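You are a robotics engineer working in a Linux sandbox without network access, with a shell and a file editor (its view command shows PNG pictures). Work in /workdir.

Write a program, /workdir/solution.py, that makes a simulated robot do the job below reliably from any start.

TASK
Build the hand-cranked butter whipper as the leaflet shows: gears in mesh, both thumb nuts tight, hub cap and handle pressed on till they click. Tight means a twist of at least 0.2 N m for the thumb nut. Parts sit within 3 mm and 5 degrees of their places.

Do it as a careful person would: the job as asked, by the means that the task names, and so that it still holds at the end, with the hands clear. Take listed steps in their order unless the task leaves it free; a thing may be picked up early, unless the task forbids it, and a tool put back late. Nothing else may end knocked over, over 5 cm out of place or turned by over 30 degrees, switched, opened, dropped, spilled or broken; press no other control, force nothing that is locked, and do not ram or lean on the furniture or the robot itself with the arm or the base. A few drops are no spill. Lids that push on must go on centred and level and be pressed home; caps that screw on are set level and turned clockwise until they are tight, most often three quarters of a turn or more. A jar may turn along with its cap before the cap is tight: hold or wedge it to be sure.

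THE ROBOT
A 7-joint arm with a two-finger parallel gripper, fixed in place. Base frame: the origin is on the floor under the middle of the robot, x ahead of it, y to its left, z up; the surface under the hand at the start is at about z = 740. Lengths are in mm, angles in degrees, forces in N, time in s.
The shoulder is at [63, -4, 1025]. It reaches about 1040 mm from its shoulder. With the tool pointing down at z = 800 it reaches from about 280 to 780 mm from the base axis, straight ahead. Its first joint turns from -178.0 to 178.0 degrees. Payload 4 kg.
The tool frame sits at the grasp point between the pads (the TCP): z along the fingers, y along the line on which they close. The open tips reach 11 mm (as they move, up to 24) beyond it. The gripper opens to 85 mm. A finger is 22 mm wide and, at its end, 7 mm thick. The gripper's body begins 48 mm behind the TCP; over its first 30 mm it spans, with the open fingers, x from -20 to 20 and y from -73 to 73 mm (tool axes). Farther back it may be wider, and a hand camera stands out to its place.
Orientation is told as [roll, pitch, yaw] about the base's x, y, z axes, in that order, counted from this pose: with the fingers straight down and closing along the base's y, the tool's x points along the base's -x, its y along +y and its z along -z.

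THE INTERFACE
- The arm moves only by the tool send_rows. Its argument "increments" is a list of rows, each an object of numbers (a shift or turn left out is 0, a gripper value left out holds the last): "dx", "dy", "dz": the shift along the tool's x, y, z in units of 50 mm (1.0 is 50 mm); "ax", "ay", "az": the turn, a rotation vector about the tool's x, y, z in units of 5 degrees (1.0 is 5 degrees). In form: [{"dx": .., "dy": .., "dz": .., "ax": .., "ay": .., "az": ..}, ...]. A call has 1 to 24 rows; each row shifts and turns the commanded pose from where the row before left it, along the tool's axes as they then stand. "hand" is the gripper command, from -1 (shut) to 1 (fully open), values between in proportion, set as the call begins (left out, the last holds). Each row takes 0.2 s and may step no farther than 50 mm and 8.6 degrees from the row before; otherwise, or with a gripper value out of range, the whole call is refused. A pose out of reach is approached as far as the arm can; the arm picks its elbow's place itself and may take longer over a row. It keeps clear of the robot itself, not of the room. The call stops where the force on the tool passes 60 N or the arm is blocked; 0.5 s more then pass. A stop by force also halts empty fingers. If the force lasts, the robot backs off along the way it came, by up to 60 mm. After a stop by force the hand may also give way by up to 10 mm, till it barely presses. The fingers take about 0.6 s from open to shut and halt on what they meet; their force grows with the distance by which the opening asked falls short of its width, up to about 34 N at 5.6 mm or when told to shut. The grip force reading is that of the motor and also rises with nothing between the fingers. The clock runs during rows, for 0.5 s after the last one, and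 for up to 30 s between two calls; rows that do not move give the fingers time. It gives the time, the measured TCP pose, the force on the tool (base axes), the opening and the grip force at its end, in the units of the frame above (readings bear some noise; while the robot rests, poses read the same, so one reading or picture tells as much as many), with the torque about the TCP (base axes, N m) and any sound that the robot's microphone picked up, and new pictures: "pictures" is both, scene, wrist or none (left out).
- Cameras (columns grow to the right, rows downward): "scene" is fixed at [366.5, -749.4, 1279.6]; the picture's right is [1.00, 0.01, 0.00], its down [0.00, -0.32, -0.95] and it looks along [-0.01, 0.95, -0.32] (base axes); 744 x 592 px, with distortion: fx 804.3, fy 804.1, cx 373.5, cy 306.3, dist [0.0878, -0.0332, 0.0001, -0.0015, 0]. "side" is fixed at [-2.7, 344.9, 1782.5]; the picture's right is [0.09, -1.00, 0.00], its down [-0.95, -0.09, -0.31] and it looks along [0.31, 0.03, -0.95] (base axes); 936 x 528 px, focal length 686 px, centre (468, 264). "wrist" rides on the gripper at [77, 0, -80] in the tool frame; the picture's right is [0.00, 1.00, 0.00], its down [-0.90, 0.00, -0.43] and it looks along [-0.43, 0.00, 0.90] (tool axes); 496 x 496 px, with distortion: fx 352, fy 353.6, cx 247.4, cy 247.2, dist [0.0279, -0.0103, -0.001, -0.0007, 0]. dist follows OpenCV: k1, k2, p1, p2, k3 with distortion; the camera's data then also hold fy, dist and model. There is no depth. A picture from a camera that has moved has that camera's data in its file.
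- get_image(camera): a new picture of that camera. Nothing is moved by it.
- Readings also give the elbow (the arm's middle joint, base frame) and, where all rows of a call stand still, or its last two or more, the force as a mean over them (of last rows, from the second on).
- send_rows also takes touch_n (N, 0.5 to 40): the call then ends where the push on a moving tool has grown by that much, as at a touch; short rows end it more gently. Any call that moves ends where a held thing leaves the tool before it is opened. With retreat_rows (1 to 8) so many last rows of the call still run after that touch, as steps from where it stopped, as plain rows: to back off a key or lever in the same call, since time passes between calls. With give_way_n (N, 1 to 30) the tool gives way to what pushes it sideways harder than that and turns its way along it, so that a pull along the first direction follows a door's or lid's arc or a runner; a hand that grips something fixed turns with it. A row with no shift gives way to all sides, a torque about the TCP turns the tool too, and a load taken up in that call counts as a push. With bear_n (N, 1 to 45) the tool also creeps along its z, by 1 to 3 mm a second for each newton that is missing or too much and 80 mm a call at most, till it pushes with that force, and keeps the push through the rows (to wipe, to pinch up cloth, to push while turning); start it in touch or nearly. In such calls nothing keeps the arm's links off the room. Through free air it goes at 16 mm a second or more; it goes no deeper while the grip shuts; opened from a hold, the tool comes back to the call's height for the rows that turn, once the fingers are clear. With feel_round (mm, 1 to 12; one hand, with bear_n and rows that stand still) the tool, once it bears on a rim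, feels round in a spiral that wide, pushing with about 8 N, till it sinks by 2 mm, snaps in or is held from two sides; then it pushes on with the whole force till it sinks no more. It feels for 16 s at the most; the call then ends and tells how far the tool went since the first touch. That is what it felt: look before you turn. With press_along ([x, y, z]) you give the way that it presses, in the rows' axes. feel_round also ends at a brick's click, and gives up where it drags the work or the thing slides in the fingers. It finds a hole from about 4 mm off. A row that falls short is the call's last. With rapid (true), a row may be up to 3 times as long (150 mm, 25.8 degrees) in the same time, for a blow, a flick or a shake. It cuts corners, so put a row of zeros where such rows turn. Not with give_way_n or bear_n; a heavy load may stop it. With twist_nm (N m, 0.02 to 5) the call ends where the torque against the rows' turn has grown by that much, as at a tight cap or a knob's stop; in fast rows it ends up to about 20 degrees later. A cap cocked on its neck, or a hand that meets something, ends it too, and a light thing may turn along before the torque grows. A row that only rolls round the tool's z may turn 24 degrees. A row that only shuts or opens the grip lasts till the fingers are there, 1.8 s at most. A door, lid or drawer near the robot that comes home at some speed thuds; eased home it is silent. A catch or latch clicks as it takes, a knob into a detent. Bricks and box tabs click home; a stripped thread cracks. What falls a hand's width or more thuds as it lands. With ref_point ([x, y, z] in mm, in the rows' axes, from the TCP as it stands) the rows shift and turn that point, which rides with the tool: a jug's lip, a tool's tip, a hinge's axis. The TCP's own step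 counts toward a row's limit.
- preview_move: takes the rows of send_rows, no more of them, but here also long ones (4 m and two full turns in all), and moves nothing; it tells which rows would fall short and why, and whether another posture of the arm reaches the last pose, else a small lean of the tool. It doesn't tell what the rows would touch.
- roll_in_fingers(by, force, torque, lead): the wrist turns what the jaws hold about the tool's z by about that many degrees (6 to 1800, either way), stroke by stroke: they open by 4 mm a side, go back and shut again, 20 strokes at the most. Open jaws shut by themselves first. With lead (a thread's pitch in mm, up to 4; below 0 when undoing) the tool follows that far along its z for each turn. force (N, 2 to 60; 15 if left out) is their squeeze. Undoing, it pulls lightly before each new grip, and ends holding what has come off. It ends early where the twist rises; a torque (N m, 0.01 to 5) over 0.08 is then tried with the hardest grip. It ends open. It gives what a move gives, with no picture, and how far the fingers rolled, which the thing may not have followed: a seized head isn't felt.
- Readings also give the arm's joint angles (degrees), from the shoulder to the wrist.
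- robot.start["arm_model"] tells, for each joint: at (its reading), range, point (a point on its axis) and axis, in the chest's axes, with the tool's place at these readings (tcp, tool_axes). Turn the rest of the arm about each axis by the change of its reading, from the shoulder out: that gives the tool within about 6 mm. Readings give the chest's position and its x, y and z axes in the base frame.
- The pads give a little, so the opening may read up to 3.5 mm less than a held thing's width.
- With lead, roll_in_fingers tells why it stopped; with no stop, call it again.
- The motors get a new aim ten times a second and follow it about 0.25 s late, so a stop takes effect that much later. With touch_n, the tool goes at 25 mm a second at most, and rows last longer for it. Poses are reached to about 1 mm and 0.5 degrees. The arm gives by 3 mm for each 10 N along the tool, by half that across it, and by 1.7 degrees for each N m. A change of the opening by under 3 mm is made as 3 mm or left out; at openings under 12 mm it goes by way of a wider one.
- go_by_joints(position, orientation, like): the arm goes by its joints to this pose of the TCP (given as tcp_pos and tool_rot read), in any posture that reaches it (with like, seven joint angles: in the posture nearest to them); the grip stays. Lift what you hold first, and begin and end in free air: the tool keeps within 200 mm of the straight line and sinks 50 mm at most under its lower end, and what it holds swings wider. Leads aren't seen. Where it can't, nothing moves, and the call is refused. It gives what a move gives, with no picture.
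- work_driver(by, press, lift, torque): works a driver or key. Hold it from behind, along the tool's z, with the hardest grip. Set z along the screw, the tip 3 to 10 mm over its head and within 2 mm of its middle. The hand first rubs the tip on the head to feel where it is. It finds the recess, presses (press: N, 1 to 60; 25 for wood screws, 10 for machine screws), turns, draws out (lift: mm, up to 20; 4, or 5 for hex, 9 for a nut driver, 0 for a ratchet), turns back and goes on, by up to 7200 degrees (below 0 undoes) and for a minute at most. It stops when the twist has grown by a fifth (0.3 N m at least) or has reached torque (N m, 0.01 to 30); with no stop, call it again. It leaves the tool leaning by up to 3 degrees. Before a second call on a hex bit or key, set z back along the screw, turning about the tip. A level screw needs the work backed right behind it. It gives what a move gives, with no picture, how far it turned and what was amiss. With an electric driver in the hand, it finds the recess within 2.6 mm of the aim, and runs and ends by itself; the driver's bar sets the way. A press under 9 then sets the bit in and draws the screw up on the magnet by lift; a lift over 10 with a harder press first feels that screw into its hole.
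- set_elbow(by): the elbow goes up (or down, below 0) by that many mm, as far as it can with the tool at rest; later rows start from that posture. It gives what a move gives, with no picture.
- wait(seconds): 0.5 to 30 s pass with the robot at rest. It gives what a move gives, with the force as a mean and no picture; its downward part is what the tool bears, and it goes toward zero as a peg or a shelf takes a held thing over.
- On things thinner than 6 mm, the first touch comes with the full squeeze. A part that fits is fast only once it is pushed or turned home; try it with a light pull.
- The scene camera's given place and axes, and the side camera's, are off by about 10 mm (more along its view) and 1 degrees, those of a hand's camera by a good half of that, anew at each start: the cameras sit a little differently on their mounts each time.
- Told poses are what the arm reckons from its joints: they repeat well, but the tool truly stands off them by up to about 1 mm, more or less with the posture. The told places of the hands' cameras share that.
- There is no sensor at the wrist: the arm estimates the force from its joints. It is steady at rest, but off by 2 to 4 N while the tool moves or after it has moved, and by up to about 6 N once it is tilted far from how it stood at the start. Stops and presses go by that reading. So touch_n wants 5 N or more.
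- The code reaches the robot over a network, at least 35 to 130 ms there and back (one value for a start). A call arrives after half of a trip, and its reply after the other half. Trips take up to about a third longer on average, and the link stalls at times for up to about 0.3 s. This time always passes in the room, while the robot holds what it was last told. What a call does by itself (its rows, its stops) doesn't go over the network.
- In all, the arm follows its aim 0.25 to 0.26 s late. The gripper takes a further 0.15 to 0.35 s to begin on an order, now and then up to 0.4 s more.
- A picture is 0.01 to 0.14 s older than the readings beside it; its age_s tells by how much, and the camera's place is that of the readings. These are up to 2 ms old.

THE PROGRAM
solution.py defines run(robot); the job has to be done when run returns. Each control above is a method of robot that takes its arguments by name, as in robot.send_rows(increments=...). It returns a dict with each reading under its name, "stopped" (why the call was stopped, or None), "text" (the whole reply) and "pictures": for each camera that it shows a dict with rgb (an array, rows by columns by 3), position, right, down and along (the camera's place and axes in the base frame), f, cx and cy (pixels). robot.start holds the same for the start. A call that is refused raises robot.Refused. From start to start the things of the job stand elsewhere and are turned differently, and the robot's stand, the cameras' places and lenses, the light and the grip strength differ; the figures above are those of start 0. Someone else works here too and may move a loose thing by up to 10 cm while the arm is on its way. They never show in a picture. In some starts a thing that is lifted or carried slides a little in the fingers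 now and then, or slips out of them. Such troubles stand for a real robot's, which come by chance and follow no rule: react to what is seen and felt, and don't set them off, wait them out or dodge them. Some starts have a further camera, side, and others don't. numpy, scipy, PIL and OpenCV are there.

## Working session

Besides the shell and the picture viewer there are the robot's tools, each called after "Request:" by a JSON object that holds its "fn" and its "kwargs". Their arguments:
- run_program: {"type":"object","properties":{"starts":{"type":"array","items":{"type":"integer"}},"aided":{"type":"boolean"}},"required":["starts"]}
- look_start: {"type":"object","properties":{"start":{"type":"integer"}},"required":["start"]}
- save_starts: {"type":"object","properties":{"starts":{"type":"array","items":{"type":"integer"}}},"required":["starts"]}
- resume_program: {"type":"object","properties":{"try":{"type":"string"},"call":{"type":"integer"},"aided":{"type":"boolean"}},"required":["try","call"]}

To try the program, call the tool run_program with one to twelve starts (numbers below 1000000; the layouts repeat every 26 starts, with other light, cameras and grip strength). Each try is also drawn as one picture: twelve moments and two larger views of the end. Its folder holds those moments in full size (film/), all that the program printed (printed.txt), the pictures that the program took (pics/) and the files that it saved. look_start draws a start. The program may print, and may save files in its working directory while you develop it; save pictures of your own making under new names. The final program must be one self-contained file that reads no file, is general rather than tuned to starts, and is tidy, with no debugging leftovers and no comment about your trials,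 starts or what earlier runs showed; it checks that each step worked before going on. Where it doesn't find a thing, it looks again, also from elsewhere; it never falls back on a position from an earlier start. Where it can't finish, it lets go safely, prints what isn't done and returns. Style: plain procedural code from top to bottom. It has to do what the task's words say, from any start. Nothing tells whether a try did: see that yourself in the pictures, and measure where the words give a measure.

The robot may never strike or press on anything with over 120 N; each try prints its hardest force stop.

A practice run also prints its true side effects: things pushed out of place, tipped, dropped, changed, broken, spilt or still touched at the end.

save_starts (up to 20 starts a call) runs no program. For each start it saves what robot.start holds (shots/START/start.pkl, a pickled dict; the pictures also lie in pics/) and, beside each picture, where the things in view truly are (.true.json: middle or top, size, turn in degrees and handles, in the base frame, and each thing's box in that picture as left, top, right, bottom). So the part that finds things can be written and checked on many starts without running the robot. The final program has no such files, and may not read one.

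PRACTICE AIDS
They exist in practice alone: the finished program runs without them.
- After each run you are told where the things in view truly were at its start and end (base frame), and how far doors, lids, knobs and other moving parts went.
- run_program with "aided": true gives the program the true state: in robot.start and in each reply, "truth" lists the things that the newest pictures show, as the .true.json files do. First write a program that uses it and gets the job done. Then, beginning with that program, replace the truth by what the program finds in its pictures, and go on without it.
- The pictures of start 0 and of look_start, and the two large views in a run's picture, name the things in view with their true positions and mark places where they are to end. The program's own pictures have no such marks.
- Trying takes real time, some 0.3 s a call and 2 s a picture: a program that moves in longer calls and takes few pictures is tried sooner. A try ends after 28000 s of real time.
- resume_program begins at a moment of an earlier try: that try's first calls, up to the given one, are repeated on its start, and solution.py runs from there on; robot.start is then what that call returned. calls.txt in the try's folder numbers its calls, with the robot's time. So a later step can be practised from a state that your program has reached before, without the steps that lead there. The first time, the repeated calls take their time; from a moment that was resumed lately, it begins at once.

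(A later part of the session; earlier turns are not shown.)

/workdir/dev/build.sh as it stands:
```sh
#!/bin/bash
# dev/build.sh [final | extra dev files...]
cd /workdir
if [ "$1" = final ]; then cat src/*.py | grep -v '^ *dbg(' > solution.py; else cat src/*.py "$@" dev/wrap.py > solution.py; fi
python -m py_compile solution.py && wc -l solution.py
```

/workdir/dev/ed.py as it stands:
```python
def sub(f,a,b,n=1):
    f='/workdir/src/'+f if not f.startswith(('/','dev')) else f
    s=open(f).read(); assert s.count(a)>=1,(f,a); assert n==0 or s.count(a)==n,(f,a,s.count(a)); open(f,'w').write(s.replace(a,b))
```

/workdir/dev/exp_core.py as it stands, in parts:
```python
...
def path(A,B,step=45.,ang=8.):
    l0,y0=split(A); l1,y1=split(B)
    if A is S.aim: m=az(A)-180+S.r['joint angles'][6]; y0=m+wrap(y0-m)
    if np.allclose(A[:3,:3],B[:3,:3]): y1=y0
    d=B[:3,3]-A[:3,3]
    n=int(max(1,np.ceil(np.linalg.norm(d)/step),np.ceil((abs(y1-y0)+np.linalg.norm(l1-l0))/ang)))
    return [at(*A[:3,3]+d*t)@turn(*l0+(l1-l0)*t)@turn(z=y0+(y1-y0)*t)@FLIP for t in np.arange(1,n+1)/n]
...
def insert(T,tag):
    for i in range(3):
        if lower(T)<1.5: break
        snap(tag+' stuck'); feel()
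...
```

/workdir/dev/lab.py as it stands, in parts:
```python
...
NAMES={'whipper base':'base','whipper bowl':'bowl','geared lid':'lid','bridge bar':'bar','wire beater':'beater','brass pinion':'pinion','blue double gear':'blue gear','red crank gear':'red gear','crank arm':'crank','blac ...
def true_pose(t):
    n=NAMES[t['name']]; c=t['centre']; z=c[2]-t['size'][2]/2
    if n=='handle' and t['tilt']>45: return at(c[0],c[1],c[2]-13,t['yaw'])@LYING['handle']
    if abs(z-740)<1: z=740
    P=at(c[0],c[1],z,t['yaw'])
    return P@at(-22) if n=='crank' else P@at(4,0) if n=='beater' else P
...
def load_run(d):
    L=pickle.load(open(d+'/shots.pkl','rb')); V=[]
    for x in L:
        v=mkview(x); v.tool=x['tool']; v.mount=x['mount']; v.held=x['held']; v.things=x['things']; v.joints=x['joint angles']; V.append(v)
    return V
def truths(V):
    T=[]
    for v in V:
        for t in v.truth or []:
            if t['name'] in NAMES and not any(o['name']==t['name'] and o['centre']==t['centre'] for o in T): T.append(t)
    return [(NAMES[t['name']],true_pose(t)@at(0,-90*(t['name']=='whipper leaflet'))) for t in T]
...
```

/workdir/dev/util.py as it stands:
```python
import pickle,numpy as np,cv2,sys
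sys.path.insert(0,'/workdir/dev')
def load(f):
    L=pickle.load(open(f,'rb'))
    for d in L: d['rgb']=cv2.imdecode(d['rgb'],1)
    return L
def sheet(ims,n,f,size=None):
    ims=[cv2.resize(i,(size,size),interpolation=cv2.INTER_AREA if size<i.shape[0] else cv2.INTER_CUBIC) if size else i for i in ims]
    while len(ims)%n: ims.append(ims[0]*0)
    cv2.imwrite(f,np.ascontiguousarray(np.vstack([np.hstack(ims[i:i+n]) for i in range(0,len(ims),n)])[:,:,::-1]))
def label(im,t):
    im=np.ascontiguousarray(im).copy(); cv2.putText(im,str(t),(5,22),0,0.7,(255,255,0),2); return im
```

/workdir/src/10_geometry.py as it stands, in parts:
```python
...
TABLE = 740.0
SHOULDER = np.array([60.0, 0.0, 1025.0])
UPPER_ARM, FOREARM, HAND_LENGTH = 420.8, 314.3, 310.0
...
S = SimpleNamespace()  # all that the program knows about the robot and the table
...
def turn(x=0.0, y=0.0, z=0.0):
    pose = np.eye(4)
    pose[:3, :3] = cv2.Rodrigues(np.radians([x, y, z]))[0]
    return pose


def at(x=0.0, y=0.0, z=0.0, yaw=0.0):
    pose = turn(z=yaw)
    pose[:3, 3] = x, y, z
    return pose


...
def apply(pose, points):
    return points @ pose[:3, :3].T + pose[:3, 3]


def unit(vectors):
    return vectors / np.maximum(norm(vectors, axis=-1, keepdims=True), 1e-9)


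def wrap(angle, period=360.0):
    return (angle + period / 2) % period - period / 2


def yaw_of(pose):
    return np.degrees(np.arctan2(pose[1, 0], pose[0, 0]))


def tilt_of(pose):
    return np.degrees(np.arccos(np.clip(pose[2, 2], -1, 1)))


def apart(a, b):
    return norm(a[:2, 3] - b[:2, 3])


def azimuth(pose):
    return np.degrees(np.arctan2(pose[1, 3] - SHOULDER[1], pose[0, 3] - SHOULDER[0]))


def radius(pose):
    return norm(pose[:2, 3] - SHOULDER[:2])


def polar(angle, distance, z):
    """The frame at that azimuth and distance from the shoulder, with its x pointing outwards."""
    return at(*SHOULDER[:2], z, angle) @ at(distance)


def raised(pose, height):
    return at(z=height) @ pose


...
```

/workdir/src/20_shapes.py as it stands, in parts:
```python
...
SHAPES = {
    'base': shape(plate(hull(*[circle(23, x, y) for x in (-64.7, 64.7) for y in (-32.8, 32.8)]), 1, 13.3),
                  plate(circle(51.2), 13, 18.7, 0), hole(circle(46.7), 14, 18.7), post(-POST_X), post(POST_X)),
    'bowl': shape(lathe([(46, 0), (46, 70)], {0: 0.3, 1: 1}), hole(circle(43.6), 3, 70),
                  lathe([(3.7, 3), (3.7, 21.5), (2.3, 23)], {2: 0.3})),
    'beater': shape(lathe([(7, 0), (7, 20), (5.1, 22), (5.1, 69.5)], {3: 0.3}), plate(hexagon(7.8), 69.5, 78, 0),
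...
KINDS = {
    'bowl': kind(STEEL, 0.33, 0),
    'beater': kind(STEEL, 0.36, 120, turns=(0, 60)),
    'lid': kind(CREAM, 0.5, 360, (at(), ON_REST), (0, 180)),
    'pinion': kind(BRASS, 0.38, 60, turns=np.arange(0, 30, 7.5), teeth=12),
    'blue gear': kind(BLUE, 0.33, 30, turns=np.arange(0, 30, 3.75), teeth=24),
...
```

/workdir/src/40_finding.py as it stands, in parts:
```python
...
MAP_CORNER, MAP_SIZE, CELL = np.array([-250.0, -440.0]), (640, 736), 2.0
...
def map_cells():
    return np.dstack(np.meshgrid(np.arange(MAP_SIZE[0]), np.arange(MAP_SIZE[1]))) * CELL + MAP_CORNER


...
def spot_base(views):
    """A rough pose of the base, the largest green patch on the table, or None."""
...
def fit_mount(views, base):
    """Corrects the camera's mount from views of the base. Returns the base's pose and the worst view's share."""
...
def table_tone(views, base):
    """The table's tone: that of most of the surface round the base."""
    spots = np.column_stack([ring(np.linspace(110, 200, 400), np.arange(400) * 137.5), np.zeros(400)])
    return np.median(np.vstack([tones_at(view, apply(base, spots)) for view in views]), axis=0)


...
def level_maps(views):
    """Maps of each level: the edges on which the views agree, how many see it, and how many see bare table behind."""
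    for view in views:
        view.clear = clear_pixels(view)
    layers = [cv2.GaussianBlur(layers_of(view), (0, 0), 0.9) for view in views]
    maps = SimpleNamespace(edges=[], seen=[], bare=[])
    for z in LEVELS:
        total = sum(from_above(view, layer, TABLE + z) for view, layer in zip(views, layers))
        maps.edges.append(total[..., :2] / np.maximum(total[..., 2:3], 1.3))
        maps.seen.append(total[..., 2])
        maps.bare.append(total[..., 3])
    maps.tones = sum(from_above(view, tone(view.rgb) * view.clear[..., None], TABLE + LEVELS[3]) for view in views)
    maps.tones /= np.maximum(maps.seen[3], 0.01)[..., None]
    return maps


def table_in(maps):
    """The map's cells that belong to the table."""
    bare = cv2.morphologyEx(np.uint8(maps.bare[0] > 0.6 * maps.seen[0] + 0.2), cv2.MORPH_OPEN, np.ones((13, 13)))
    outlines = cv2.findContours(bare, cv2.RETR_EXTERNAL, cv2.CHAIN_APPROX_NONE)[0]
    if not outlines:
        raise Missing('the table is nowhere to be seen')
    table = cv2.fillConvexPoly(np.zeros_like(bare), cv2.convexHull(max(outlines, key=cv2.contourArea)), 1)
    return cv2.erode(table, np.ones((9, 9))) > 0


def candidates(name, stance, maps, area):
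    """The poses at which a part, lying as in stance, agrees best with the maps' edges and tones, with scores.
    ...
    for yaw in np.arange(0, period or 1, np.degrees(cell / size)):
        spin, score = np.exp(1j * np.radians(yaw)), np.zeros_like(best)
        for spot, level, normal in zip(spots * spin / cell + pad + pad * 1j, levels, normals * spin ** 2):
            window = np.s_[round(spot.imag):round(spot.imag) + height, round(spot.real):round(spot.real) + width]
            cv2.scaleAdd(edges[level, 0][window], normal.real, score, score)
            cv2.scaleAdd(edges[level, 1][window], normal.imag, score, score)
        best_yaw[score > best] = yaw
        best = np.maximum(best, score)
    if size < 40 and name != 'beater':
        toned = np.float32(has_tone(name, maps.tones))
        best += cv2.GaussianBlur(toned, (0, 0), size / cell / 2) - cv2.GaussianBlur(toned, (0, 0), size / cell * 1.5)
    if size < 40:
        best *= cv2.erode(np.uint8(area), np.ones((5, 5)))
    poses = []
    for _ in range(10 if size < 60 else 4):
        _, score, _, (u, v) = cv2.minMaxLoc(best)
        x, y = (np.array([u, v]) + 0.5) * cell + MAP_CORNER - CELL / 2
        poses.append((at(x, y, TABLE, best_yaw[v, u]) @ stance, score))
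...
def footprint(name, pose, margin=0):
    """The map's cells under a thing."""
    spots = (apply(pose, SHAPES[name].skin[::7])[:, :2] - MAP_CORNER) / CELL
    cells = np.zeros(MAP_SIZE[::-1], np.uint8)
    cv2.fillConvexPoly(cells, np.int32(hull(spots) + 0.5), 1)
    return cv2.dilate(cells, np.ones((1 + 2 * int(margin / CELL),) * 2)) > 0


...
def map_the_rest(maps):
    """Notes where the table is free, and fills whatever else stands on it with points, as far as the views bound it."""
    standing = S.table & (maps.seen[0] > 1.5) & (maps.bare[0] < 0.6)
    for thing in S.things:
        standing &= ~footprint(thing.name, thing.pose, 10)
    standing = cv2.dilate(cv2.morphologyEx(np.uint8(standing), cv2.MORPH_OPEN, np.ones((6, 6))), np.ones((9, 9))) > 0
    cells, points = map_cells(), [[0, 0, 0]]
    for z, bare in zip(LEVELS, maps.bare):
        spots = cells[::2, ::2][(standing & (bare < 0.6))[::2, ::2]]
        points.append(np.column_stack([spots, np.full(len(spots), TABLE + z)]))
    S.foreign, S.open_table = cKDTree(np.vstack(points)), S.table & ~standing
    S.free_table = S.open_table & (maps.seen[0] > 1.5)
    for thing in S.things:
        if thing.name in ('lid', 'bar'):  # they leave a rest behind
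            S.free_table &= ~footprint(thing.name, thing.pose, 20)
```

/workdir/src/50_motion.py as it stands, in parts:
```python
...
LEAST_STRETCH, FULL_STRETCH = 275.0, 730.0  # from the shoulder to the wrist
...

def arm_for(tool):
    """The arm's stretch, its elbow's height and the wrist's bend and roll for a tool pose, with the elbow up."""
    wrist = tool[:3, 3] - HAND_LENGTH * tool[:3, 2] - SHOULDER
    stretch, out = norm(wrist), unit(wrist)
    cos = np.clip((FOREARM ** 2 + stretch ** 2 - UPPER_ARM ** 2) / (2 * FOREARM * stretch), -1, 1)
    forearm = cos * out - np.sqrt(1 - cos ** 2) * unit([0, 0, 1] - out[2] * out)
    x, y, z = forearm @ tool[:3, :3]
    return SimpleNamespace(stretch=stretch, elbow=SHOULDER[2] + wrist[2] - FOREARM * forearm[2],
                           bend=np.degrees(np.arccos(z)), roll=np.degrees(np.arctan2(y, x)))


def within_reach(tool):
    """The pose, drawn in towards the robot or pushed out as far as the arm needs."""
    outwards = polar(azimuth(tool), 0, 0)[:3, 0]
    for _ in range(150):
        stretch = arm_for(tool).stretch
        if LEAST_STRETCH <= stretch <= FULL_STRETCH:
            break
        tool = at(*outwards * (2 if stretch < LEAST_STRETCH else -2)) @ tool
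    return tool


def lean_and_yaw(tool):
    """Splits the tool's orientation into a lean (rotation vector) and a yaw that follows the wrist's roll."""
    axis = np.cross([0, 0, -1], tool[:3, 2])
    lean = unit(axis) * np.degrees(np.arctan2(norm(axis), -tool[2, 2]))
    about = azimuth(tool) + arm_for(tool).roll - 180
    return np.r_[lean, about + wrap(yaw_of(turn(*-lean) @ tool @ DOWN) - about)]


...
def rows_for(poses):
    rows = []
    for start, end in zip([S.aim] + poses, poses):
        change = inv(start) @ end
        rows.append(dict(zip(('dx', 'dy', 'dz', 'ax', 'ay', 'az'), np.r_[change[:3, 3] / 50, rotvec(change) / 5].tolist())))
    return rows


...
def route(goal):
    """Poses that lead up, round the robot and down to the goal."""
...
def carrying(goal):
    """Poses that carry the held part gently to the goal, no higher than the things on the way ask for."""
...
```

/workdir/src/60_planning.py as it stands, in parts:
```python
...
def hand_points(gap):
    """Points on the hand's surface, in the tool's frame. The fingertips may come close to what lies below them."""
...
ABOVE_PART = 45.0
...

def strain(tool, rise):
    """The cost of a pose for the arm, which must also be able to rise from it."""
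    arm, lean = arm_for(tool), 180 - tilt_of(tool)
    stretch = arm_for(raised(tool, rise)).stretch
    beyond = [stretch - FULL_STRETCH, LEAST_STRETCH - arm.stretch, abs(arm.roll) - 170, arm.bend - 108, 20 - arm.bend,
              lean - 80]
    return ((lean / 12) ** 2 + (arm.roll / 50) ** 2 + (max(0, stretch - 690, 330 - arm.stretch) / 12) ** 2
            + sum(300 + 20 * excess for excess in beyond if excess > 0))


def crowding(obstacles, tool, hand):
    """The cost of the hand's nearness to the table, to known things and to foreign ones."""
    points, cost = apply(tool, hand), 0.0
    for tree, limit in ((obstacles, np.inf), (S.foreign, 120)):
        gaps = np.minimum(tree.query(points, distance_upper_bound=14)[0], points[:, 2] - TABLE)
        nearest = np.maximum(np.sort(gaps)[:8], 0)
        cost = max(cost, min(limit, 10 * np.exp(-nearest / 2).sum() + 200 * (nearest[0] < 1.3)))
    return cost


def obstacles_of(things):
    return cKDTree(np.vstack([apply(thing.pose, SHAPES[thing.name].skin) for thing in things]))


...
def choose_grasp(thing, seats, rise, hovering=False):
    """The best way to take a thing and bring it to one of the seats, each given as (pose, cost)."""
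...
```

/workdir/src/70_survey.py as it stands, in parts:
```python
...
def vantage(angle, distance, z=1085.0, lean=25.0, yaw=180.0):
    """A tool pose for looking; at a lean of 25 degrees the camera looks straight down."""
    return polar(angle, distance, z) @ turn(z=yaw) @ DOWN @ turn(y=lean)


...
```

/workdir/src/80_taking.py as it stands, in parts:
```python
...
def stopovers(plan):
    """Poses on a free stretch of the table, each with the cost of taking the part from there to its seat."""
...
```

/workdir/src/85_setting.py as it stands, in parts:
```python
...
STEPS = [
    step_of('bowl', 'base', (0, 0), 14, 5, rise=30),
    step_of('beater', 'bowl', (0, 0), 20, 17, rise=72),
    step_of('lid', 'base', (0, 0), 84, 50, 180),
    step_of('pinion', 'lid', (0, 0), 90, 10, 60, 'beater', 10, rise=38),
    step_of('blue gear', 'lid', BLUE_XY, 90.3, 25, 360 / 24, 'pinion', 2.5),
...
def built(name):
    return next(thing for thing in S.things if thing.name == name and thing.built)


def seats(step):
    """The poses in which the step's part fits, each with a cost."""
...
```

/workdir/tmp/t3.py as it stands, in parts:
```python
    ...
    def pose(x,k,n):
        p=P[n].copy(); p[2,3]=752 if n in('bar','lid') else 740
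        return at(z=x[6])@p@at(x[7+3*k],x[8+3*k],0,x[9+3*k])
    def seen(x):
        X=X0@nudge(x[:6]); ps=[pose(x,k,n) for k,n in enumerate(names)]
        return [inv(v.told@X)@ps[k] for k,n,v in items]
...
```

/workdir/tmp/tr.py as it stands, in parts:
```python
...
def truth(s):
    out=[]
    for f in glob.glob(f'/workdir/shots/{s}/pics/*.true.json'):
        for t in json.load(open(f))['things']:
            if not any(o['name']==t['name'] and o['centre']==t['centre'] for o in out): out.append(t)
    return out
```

View /workdir/tmp/a.jpg

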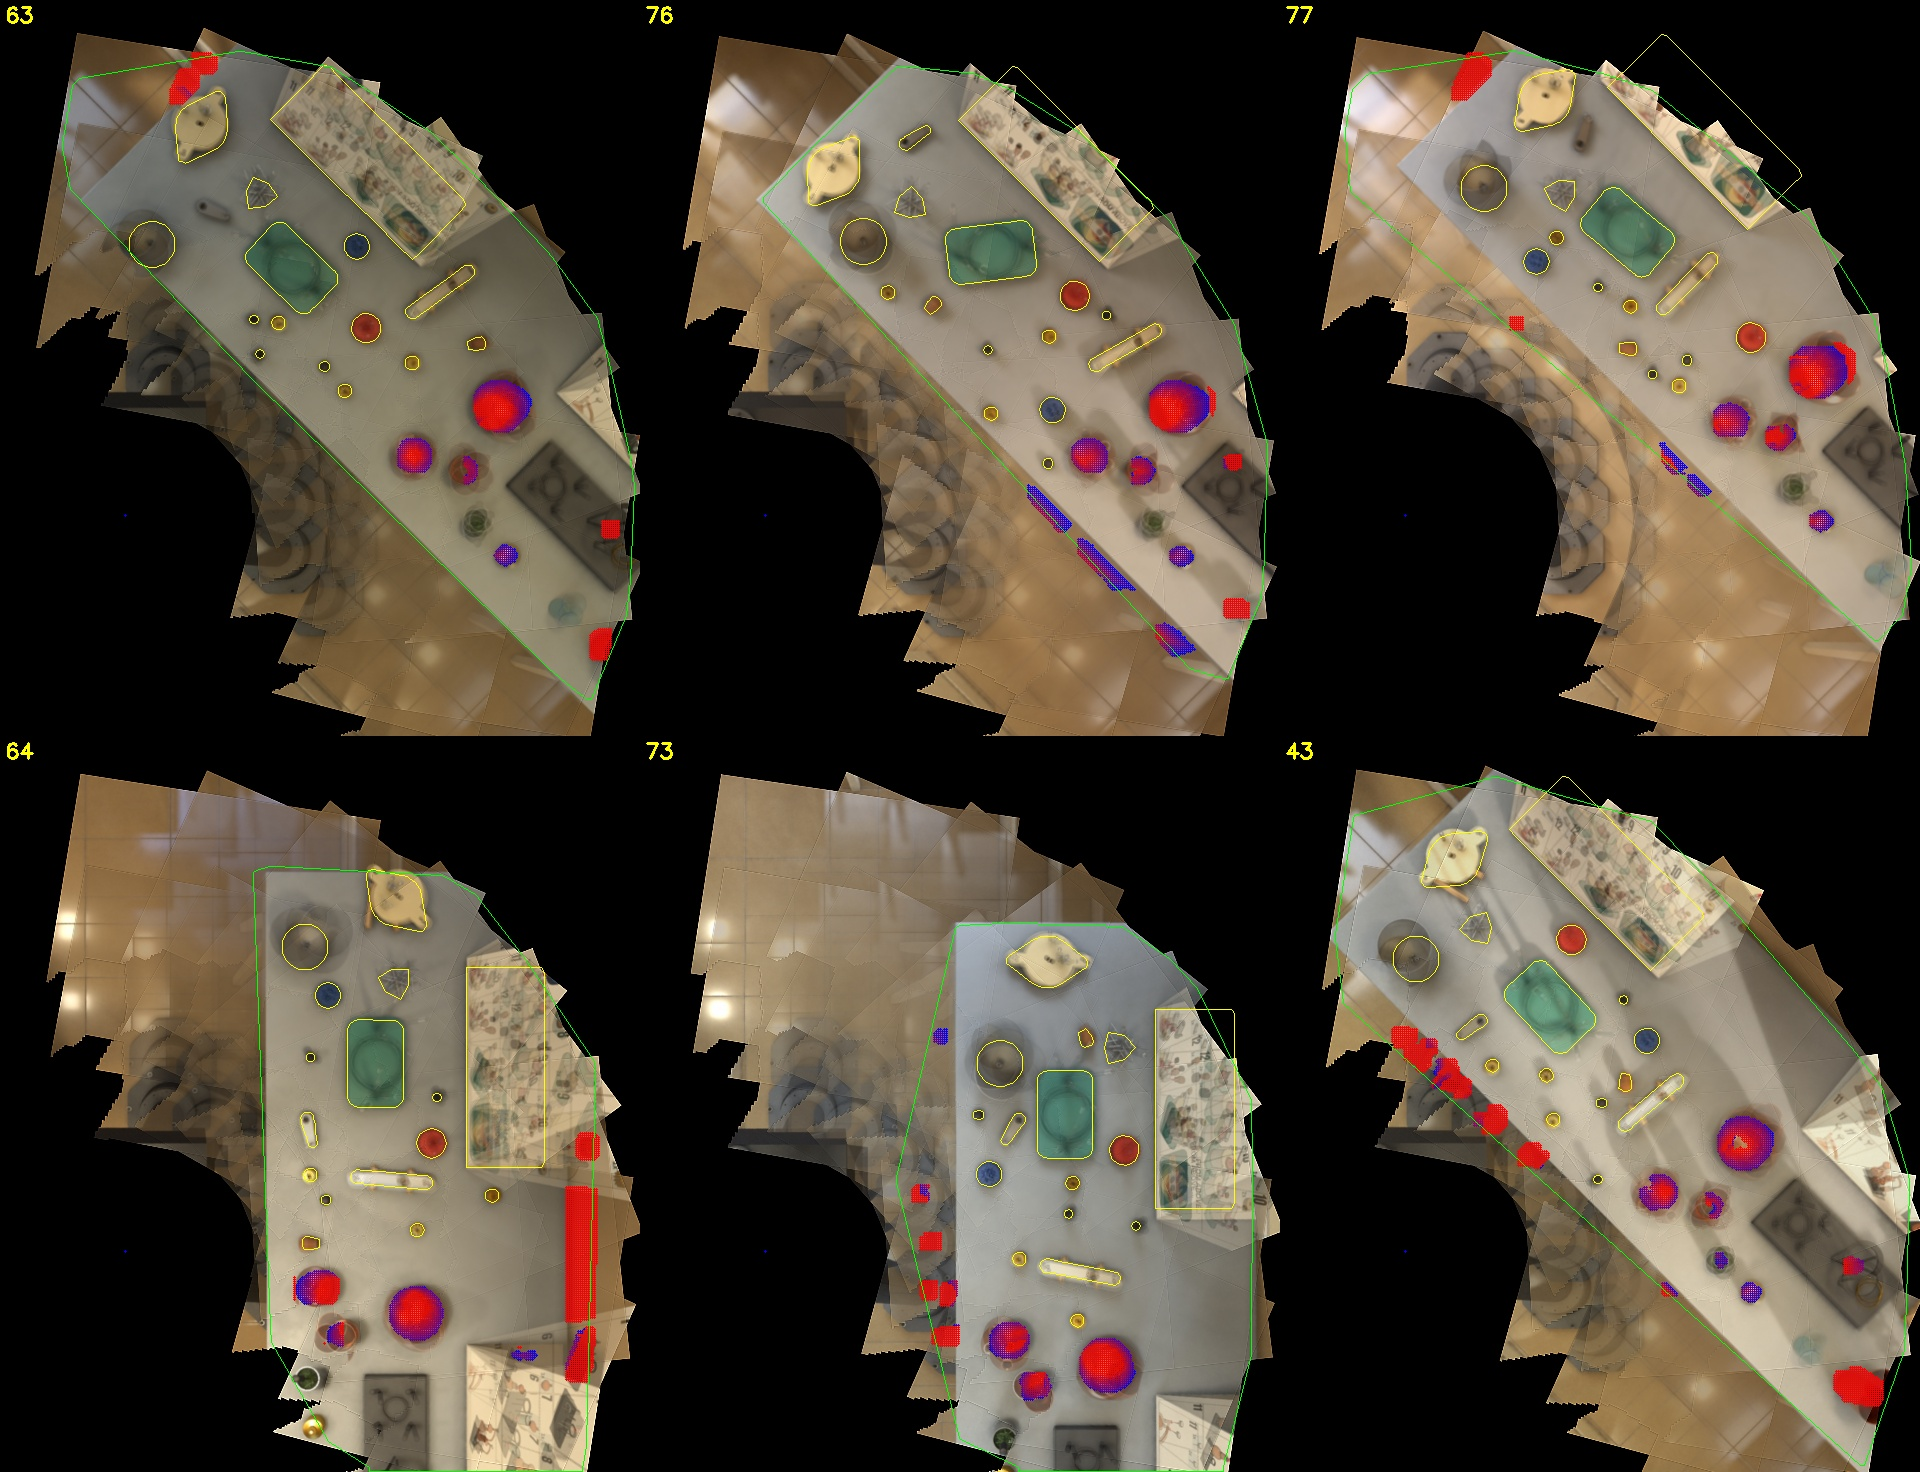

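```bash
cd /workdir && python - <<'E'
exec(open('dev/ed.py').read())
sub('40_finding.py',"np.uint8(maps.bare[0] > 0.6 * maps.seen[0] + 0.2)","np.uint8(maps.bare[0] > 0.75 * maps.seen[0] + 0.45)")
sub('40_finding.py',"""    if size < 40 and name != 'beater':
""","""    if name == 'crank':  # its steel is much like the table, but its hole shows dark
        light = maps.tones[..., 0]
        dark = np.clip(cv2.GaussianBlur(light, (0, 0), 5) - cv2.GaussianBlur(light, (0, 0), 1.5), 0, 0.5)
        hubs = (map_cells() - MAP_CORNER) @ [1, 1j] + stance[0, 3] * np.exp(1j * np.radians(best_yaw))
        best += cv2.remap(dark, np.float32(hubs.real / CELL), np.float32(hubs.imag / CELL), cv2.INTER_LINEAR)
    elif size < 40 and name != 'beater':
""")
E
cat > tmp/s13.py <<'E'
exec(open('/workdir/dev/lab.py').read())
for f in sys.argv[1:]:
    A=load_run(f); V=A[:14]; T=truths(A[:19]); t0=time.time()
    S.mount=np.eye(4); S.calibrated=False; S.things=[]
    base,sh=fit_mount(A[14:19],spot_base(A[14:19])); S.calibrated=True
    S.table_tone=table_tone(V,base); maps=level_maps(V); S.table=table_in(maps); txt=[]
    name='crank'; P=[p for n,p in T if n==name][0]
    print(f[-2:],[f"{sc:.2f}{'*'*int(apart(p,P)<8)}" for p,sc in candidates(name,KINDS[name].stances[0],maps,S.table)],flush=True)
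E
(python tmp/s13.py runs/030_start{63,76,77} runs/023_start4{2,3} > tmp/o1.txt &  python tmp/s13.py runs/030_start{64,73,74} runs/023_start4{4,5} > tmp/o2.txt; wait); cat tmp/o1.txt tmp/o2.txt
```

```text
63 ['0.93*', '0.84', '0.78', '0.77', '0.77', '0.77', '0.77', '0.76', '0.76', '0.76']
76 ['0.96*', '0.80', '0.80', '0.79', '0.79', '0.77', '0.77', '0.76', '0.76', '0.75']
77 ['0.91*', '0.80', '0.79', '0.79', '0.78', '0.78', '0.77', '0.76', '0.75', '0.75']
42 ['1.05*', '0.78', '0.78', '0.77', '0.77', '0.77', '0.76', '0.76', '0.76', '0.75']
43 ['0.95*', '0.79', '0.78', '0.76', '0.76', '0.76', '0.76', '0.75', '0.74', '0.74']
64 ['1.07*', '0.80', '0.79', '0.79', '0.78', '0.77', '0.76', '0.76', '0.74', '0.73']
73 ['0.96*', '0.80', '0.80', '0.79', '0.78', '0.77', '0.77', '0.77', '0.76', '0.76']
74 ['0.91*', '0.77', '0.75', '0.74', '0.74', '0.74', '0.73', '0.73', '0.73', '0.73']
44 ['1.01*', '0.81', '0.80', '0.80', '0.78', '0.77', '0.77', '0.77', '0.77', '0.76']
45 ['1.07*', '0.81', '0.80', '0.79', '0.79', '0.78', '0.78', '0.78', '0.77', '0.77']
```

```bash
cd /workdir && (python tmp/s6.py runs/030_start{63,76,77} runs/023_start4{2,3} > tmp/o1.txt &  python tmp/s6.py runs/030_start{64,73,74} runs/023_start4{4,5} > tmp/o2.txt; wait); cat tmp/o1.txt tmp/o2.txt; python -c "
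import cv2,numpy as np
I=[cv2.imread(f'tmp/map{s}.png') for s in (63,76,77,64,73,43)]
cv2.imwrite('tmp/a.jpg',cv2.resize(np.vstack([np.hstack(I[:3]),np.hstack(I[3:])]),None,fx=.7,fy=.7,interpolation=cv2.INTER_AREA))"
```

```text
runs/030_start63 0.5 left []  [crank d3 dz-0 yaw-0] [leaflet d11 dz3 yaw-0] 41s
runs/030_start76 0.48 left []  37s
runs/030_start77 0.5 left []  [leaflet?] 38s
runs/023_start42 0.52 left []  41s
runs/023_start43 0.55 left []  [bowl d3 dz0 yaw0] [leaflet d11 dz3 yaw0] 37s
runs/030_start64 0.51 left []  [leaflet d10 dz4 yaw0] 38s
runs/030_start73 0.57 left []  [leaflet d11 dz4 yaw0] 37s
runs/030_start74 0.54 left []  42s
runs/023_start44 0.6 left []  36s
runs/023_start45 0.49 left []  [lid d3 dz1 yaw0] [leaflet d10 dz4 yaw-0] 42s
```

View /workdir/tmp/a.jpg

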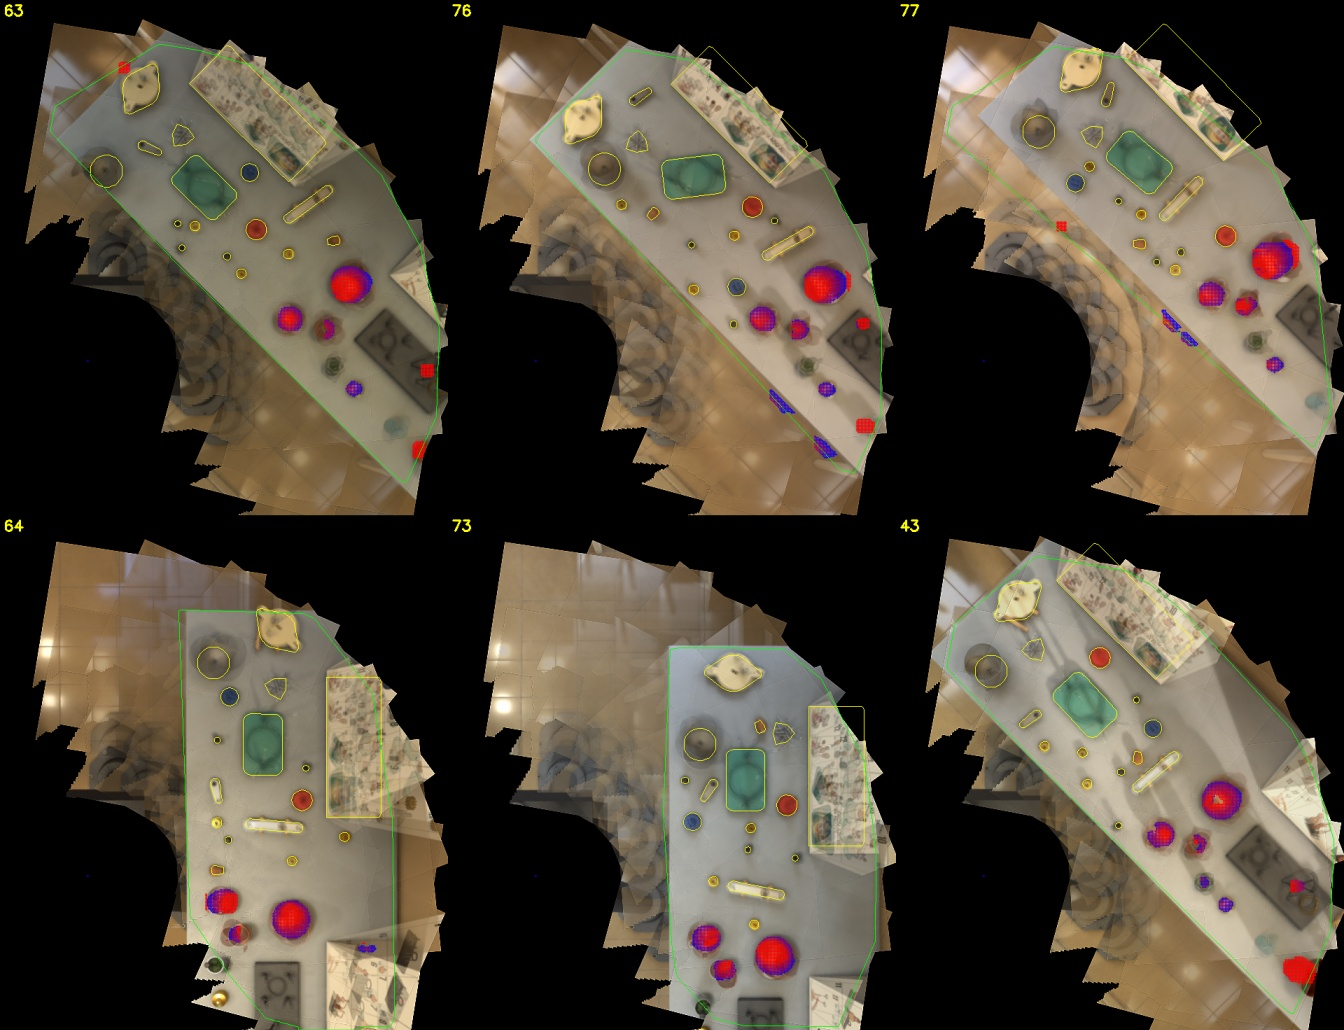

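```bash
cd /workdir && python - <<'E'
exec(open('dev/ed.py').read())
sub('40_finding.py','''    S.free_table = S.open_table & (maps.seen[0] > 1.5)
    for thing in S.things:
''','''    S.free_table = maps.bare[0] > 0.5 * maps.seen[0] + 0.7
    for thing in S.things:
        S.free_table |= footprint(thing.name, thing.pose, 20)
    S.free_table &= S.open_table
    for thing in S.things:
''')
E
cat > tmp/p1.py <<'E'
exec(open('/workdir/dev/lab.py').read())
sys.path.insert(0,'/workdir/tmp'); from tr import truth
LOG=[]
def dbg(*a): LOG.append(a)
def audit(poses,name):
    rows=rows_for(poses); t=''
    st=max(50*norm([r['dx'],r['dy'],r['dz']]) for r in rows); an=max(5*norm([r['ax'],r['ay'],r['az']]) for r in rows)
    if st>49 or an>8.5: t+=f' ROW{st:.0f}/{an:.1f}'
    pts=hand_points(S.held.gap if S.held else 40)
    if S.held: pts=np.vstack([pts,apply(S.held.grip,SHAPES[S.held.name].skin[::10])])
    tree=obstacles_of([x for x in S.things if x is not S.held]); c=[tree.query(apply(p,pts),distance_upper_bound=30)[0].min() for p in poses]
    A=[arm_for(p) for p in poses]
    if min(c[:-3] or [99])<6: t+=f' clear{min(c[:-3]):.0f}'
    if max(abs(a.roll) for a in A)>172: t+=' roll%.0f'%max(abs(a.roll) for a in A)
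    if max(a.bend for a in A)>115: t+=' bend%.0f'%max(a.bend for a in A)
    if min(a.bend for a in A)<12: t+=' bend%.0f'%min(a.bend for a in A)
    if min(a.stretch for a in A)<270 or max(a.stretch for a in A)>731: t+=' stretch'
    if len(poses)>70: t+=f' n{len(poses)}'
    return f' <{name}{t}>' if t else ''
def move(p,rise):
    th=p.thing; above=raised(th.pose@p.grasp,ABOVE_PART); t=audit(route(above),th.name+' go')
    S.aim=raised(th.pose@p.grasp,35); S.held=th; th.grip=inv(p.grasp); th.gap=p.width
    P=carrying(raised(p.seat@p.grasp,rise)); t+=audit(P,th.name); H.append((len(P),np.mean([(q@th.grip)[2,3]-TABLE for q in P]),max((q@th.grip)[2,3]-TABLE for q in P)))
    S.held=None; S.aim=vantage(azimuth(S.base.pose), radius(S.base.pose) - 30, TABLE + 225); th.pose=p.seat; S.aim=within_reach(S.aim)
    return t
for s in map(int,sys.argv[1:]):
    T=[(NAMES[t['name']],true_pose(t)) for t in truth(s) if t['name'] in NAMES]; H=[]
    S.things=[SimpleNamespace(name=n,pose=p@at(0,-90,2) if n=='leaflet' else p,built=n=='base',lost=False) for n,p in T]; S.held=None
    S.base=built('base'); S.foreign=cKDTree([[0,0,0]]); S.aim=vantage(0,400); txt=''; t0=time.time(); S.free_table=np.ones(MAP_SIZE[::-1],bool)
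    for st in STEPS:
        P=[choose_grasp(t,seats(st),st.rise) for t in S.things if t.name==st.name and not t.built]
        if not P:
            txt+=f' {st.name}:none'; S.things.append(SimpleNamespace(name=st.name,pose=seats(st)[0][0],built=True)); continue
        p=min(P,key=lambda p:p.cost)
        if p.cost>150:
            t1=time.time(); d=choose_grasp(p.thing,stopovers(p),25); txt+=f' [{st.name} {p.cost:.0f} detour {d.cost:.0f} tilt{tilt_of(d.seat):.0f} {time.time()-t1:.0f}s]'
            txt+=move(d,25); p=choose_grasp(p.thing,seats(st),st.rise)
        if p.cost>70: txt+=f" [{st.name} {p.cost:.0f}]"
        txt+=move(p,st.rise); p.thing.built=True
        if st.name=='lid' and abs(wrap(yaw_of(p.seat)-yaw_of(S.base.pose)))>90: S.base.pose=S.base.pose@turn(z=180)
        if st.name=='nut': p.thing.pose=raised(p.seat,-7.3)
    print(s%26,txt,np.mean(H,0).round(),flush=True)
E
cat tmp/tr.py | head -20; ls shots | tr '\n' ' '
```

```text
import pickle, json, glob, numpy as np
def truth(s):
    out=[]
    for f in glob.glob(f'/workdir/shots/{s}/pics/*.true.json'):
        for t in json.load(open(f))['things']:
            if not any(o['name']==t['name'] and o['centre']==t['centre'] for o in out): out.append(t)
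    return out
0 1 10 11 12 13 14 15 16 17 18 19 2 20 21 22 23 24 25 3 4 5 6 7 8 9 
```

```bash
cd /workdir && (python tmp/p1.py $(seq 0 12) > tmp/o1.txt 2>&1 &  python tmp/p1.py $(seq 13 25) > tmp/o2.txt 2>&1; wait); cat tmp/o1.txt tmp/o2.txt
```

```text
0  [ 25.  93. 151.]
1  <handle roll179 bend2 n130> [ 29.  97. 153.]
2  <handle bend4> [ 20. 103. 160.]
3  [ 19.  98. 157.]
4  <handle bend12> [ 22. 100. 159.]
5  <handle go bend124> [ 22.  97. 156.]
6  <handle go bend119> [ 21.  99. 159.]
7  <handle go bend115> [ 21.  94. 155.]
8  [ 19. 103. 158.]
9  <handle go bend1> <handle clear5 roll179 n128> [ 31.  93. 152.]
10  [ 21. 101. 153.]
11  [handle 576 detour 55 tilt90 6s] [ 19. 100. 150.]
12  [handle 564 detour 52 tilt90 10s] [ 21. 100. 150.]
13  <handle go bend9> <handle bend9> [ 24. 106. 159.]
14  <handle go bend122> [ 22.  94. 156.]
15  [ 20.  91. 152.]
16  [ 20. 106. 157.]
17  [ 22. 100. 156.]
18  <handle bend7> [ 23.  93. 152.]
19  [ 22. 105. 158.]
20  [ 19. 102. 158.]
21  [ 21. 109. 160.]
22  [bar 1146 detour 48 tilt0 5s] <handle go bend7> <handle roll179 n133> [ 27.  92. 148.]
23  [ 21.  93. 152.]
24  [crank 459 detour 46 tilt0 2s] [handle 307 detour 56 tilt90 7s] [ 24.  94. 154.]
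25  [lid 70] <handle go bend115> [ 22. 103. 158.]
```

```bash
cd /workdir && cat > tmp/j1.py <<'E'
exec(open('/workdir/dev/lab.py').read())
st=pickle.load(open('shots/0/start.pkl','rb')); print([j['range'] for j in st['arm_model']['joints']] if 'joints' in st['arm_model'] else st['arm_model'])
def twist(tool):
    wrist = tool[:3, 3] - HAND_LENGTH * tool[:3, 2] - SHOULDER
    stretch, out = norm(wrist), unit(wrist)
    cos = np.clip((FOREARM ** 2 + stretch ** 2 - UPPER_ARM ** 2) / (2 * FOREARM * stretch), -1, 1)
    forearm = cos * out - np.sqrt(1 - cos ** 2) * unit([0, 0, 1] - out[2] * out)
    side=unit(np.cross([0,0,1],out)); 
    return np.degrees(np.arctan2(tool[:3,2]@side,tool[:3,2]@np.cross(side,forearm)))
for r in sorted(glob.glob('runs/030*'))+['runs/028_start0']:
    L=pickle.load(open(r+'/shots.pkl','rb')); last=None
    for i,d in enumerate(L):
        T=d['tool']; a=arm_for(T); tw=twist(T)
        if (abs(tw)>35 or a.bend<25 or a.bend>100) and (last is None or norm(T[:3,3]-last)>60):
            last=T[:3,3]; print(r[-2:],i,d['held'] and d['held'][0],'r%.0f lean%.0f twist%.0f bend%.0f roll%.0f'%(radius(T),180-tilt_of(T),tw,a.bend,a.roll),np.round(d['joint angles']))
E
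python tmp/j1.py
```

```text
{'at': [34.74, 26.51, -5.73, 74.09, 2.55, 79.51, 139.64], 'range': [[-175.0, 175.0], [-126.0, 126.0], [-175.0, 175.0], [2.0, 145.0], [-175.0, 175.0], [-117.0, 117.0], [-175.0, 175.0]], 'point': [[60.0, 0.0, -128.4], [63.1, -4.4, 0.0], [143.8, 43.8, 188.3], [216.9, 102.2, 376.8], [369.0, 239.8, 339.2], [448.3, 307.4, 319.9], [448.1, 307.7, 152.5]], 'axis': [[0.0, 0.0, 1.0], [-0.5699, 0.8217, 0.0], [-0.3667, -0.2543, -0.8949], [-0.6405, 0.7667, 0.0446], [-0.7495, -0.6366, 0.1818], [-0.6473, 0.7623, 0.0009], [0.0004, -0.0008, 1.0]], 'slides': [False, False, False, False, False, False, False], 'tcp': [448.1, 307.8, 10.4], 'tool_axes': [[-1.0, 0.0004, 0.0004], [0.0004, 1.0, 0.0008], [-0.0004, 0.0008, -1.0]]}
63 76 None r868 lean40 twist35 bend46 roll59 [ 82.  79. -43.  32.  17.  44.  41.]
64 32 lid r587 lean32 twist-39 bend31 roll-68 [ 57.  29.   6. 100.  33.  29. -63.]
64 65 None r346 lean0 twist-1 bend20 roll3 [ 23.  35.  -5. 126.   8.  20.  -5.]
64 83 None r404 lean8 twist20 bend23 roll-95 [ 54.  39.  27. 119. -51.  32. -66.]
73 81 None r510 lean32 twist98 bend19 roll132 [ -4.  41. -32. 120. -17.  -2.  57.]
74 76 None r499 lean16 twist33 bend24 roll81 [ -8.  45. -24. 107.  12.  21.  41.]
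74 106 None r575 lean37 twist-98 bend23 roll-108 [ 90.  45.  36. 113.   8.  -1. -26.]
74 109 handle r600 lean48 twist-146 bend12 roll28 [100.  30.  45. 118.  52. -17. 113.]
74 111 handle r573 lean44 twist-133 bend32 roll-141 [ 94.  52.  42. 120.  10. -20. -31.]
74 116 handle r596 lean55 twist-164 bend25 roll11 [ 98.  31.  41. 124.  24. -27. 142.]
74 118 handle r577 lean39 twist-119 bend23 roll-122 [ 82.  45.  26. 116. -22. -10.  12.]
74 123 handle r595 lean54 twist-168 bend24 roll7 [ 98.  31.  43. 124.  29. -27. 136.]
74 125 handle r577 lean39 twist-122 bend23 roll-126 [ 80.  45.  23. 116. -27. -12.  17.]
74 130 handle r595 lean54 twist-163 bend25 roll10 [ 98.  31.  41. 124.  23. -26. 141.]
74 132 handle r578 lean38 twist-124 bend21 roll-126 [ 75.  43.  17. 116. -36. -14.  29.]
74 137 handle r596 lean55 twist-165 bend25 roll8 [ 98.  31.  42. 124.  25. -27. 139.]
74 139 handle r583 lean34 twist-99 bend16 roll-99 [ 76.  43.  20. 111. -62.  -4.  57.]
76 67 bar r656 lean9 twist6 bend102 roll135 [ 46.  65. -30.  20.  20. 103. 130.]
76 82 None r861 lean40 twist36 bend46 roll61 [ 84.  74. -16.  34. -17.  44.  55.]
t0 71 handle r505 lean64 twist160 bend59 roll-2 [  12.   55.  -70.  144.  -18.  -60. -123.]
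```

```bash
cd /workdir && python - <<'E'
exec(open('dev/ed.py').read())
s=open('src/50_motion.py').read()
i=s.index("def arm_for(tool)"); j=s.index("def lean_and_yaw")
s=s[:i]+'''def arm_for(tool):
    """The arm's stretch, and the wrist's twist, bend and roll for a tool pose, with the elbow up."""
    wrist = tool[:3, 3] - HAND_LENGTH * tool[:3, 2] - SHOULDER
    stretch, out = norm(wrist), unit(wrist)
    cos = np.clip((FOREARM ** 2 + stretch ** 2 - UPPER_ARM ** 2) / (2 * FOREARM * stretch), -1, 1)
    forearm = cos * out - np.sqrt(1 - cos ** 2) * unit([0, 0, 1] - out[2] * out)
    side = unit(np.array([-out[1], out[0], 0]))
    x, y, z = forearm @ tool[:3, :3]
    twist = np.degrees(np.arctan2(side @ tool[:3, 2], np.cross(side, forearm) @ tool[:3, 2]))
    roll = np.degrees(np.arctan2(y, x))
    if abs(twist) > 60:  # the wrist bends sideways or backwards, and its first and last joints share the roll
        roll = wrap(roll - twist)
    return SimpleNamespace(stretch=stretch, twist=twist, bend=np.degrees(np.arccos(min(z, 1))), roll=roll)


def within_reach(tool):
    """The pose, drawn in towards the robot or pushed out as far as the arm needs."""
    outwards = polar(azimuth(tool), 0, 0)[:3, 0]
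    for _ in range(150):
        arm = arm_for(tool)
        if LEAST_STRETCH <= arm.stretch <= FULL_STRETCH and arm.bend < 113:
            break
        tool = at(*outwards * (2 if arm.stretch < LEAST_STRETCH else -2)) @ tool
    return tool


'''+s[j:]
open('src/50_motion.py','w').write(s)
s=open('src/60_planning.py').read()
i=s.index("def strain(tool"); j=s.index("def crowding")
s=s[:i]+'''def strain(tool, rise):
    """The cost of a pose for the arm, which must also be able to rise from it."""
    arm, risen, lean = arm_for(tool), arm_for(raised(tool, rise)), 180 - tilt_of(tool)
    awkward = [lean / 12, arm.roll / 50, max(0, risen.stretch - 690, 330 - arm.stretch) / 12,
               max(0, risen.bend - 95, 20 - arm.bend) / 6]
    beyond = [risen.stretch - FULL_STRETCH, LEAST_STRETCH - arm.stretch, risen.bend - 112, lean - 80,
              abs(arm.roll) - (150 if abs(arm.twist) > 50 else 170)]
    return np.square(awkward).sum() + sum(300 + 20 * excess for excess in beyond if excess > 0)


'''+s[j:]
open('src/60_planning.py','w').write(s)
sub('/workdir/tmp/p1.py',"    if min(a.bend for a in A)<12: t+=' bend%.0f'%min(a.bend for a in A)\n","")
E
(python tmp/p1.py $(seq 0 12) > tmp/o1.txt 2>&1 &  python tmp/p1.py $(seq 13 25) > tmp/o2.txt 2>&1; wait); cat tmp/o1.txt tmp/o2.txt
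```

```text
0  [ 23.  93. 151.]
1  [ 22.  97. 153.]
2  [ 21. 104. 160.]
3  [ 19.  98. 157.]
4  [ 22.  98. 159.]
5  [ 21.  97. 156.]
6  [ 20.  99. 159.]
7  [ 21.  93. 155.]
8  [ 19. 102. 158.]
9  [ 25.  93. 152.]
10  [ 21. 101. 153.]
11  [handle 570 detour 50 tilt90 12s] [ 19. 100. 150.]
12  [handle 570 detour 48 tilt90 10s] [ 21. 100. 150.]
13  [ 22. 105. 158.]
14  [ 21.  94. 156.]
15  [ 21.  92. 152.]
16  [ 20. 106. 158.]
17  [ 21. 101. 156.]
18  [ 22.  93. 152.]
19  [ 22. 104. 158.]
20  [ 20. 102. 158.]
21  [ 20. 109. 159.]
22  [bar 1146 detour 48 tilt0 4s] [ 20.  92. 148.]
23  [ 21.  93. 152.]
24  [crank 747 detour 46 tilt0 2s] [handle 301 detour 50 tilt90 8s] [ 23.  93. 152.]
25  [lid 70] [ 22. 103. 158.]
```

```bash
cd /workdir && free -m && python - <<'E'
exec(open('dev/ed.py').read())
sub('40_finding.py',"""        maps.seen.append(total[..., 2])
        maps.bare.append(total[..., 3])
""","""        maps.seen.append(np.float16(total[..., 2]))
        maps.bare.append(np.float16(total[..., 3]))
""")
E
/usr/bin/time -v python tmp/s6.py runs/030_start63 2>&1 | grep -E "left|Maximum res"; cat /sys/fs/cgroup/memory.max; dev/build.sh
```

```text
               total        used        free      shared  buff/cache   available
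Mem:            3984         341        3424          13         443        3643
Swap:              0           0           0
1584 solution.pycat: /sys/fs/cgroup/memory.max: No such file or directory
```

```bash
cd /workdir && cat >> tmp/s6.py <<'E'
import resource; print('maxrss MB',resource.getrusage(resource.RUSAGE_SELF).ru_maxrss//1024)
E
sed -i 's/A=load_run(f); V=A\[:14\]/A=load_run(f)[:19]; V=A[:14]/' tmp/s6.py; python tmp/s6.py runs/023_start42
```

```text
runs/023_start42 0.52 left []  33s
maxrss MB 376
```

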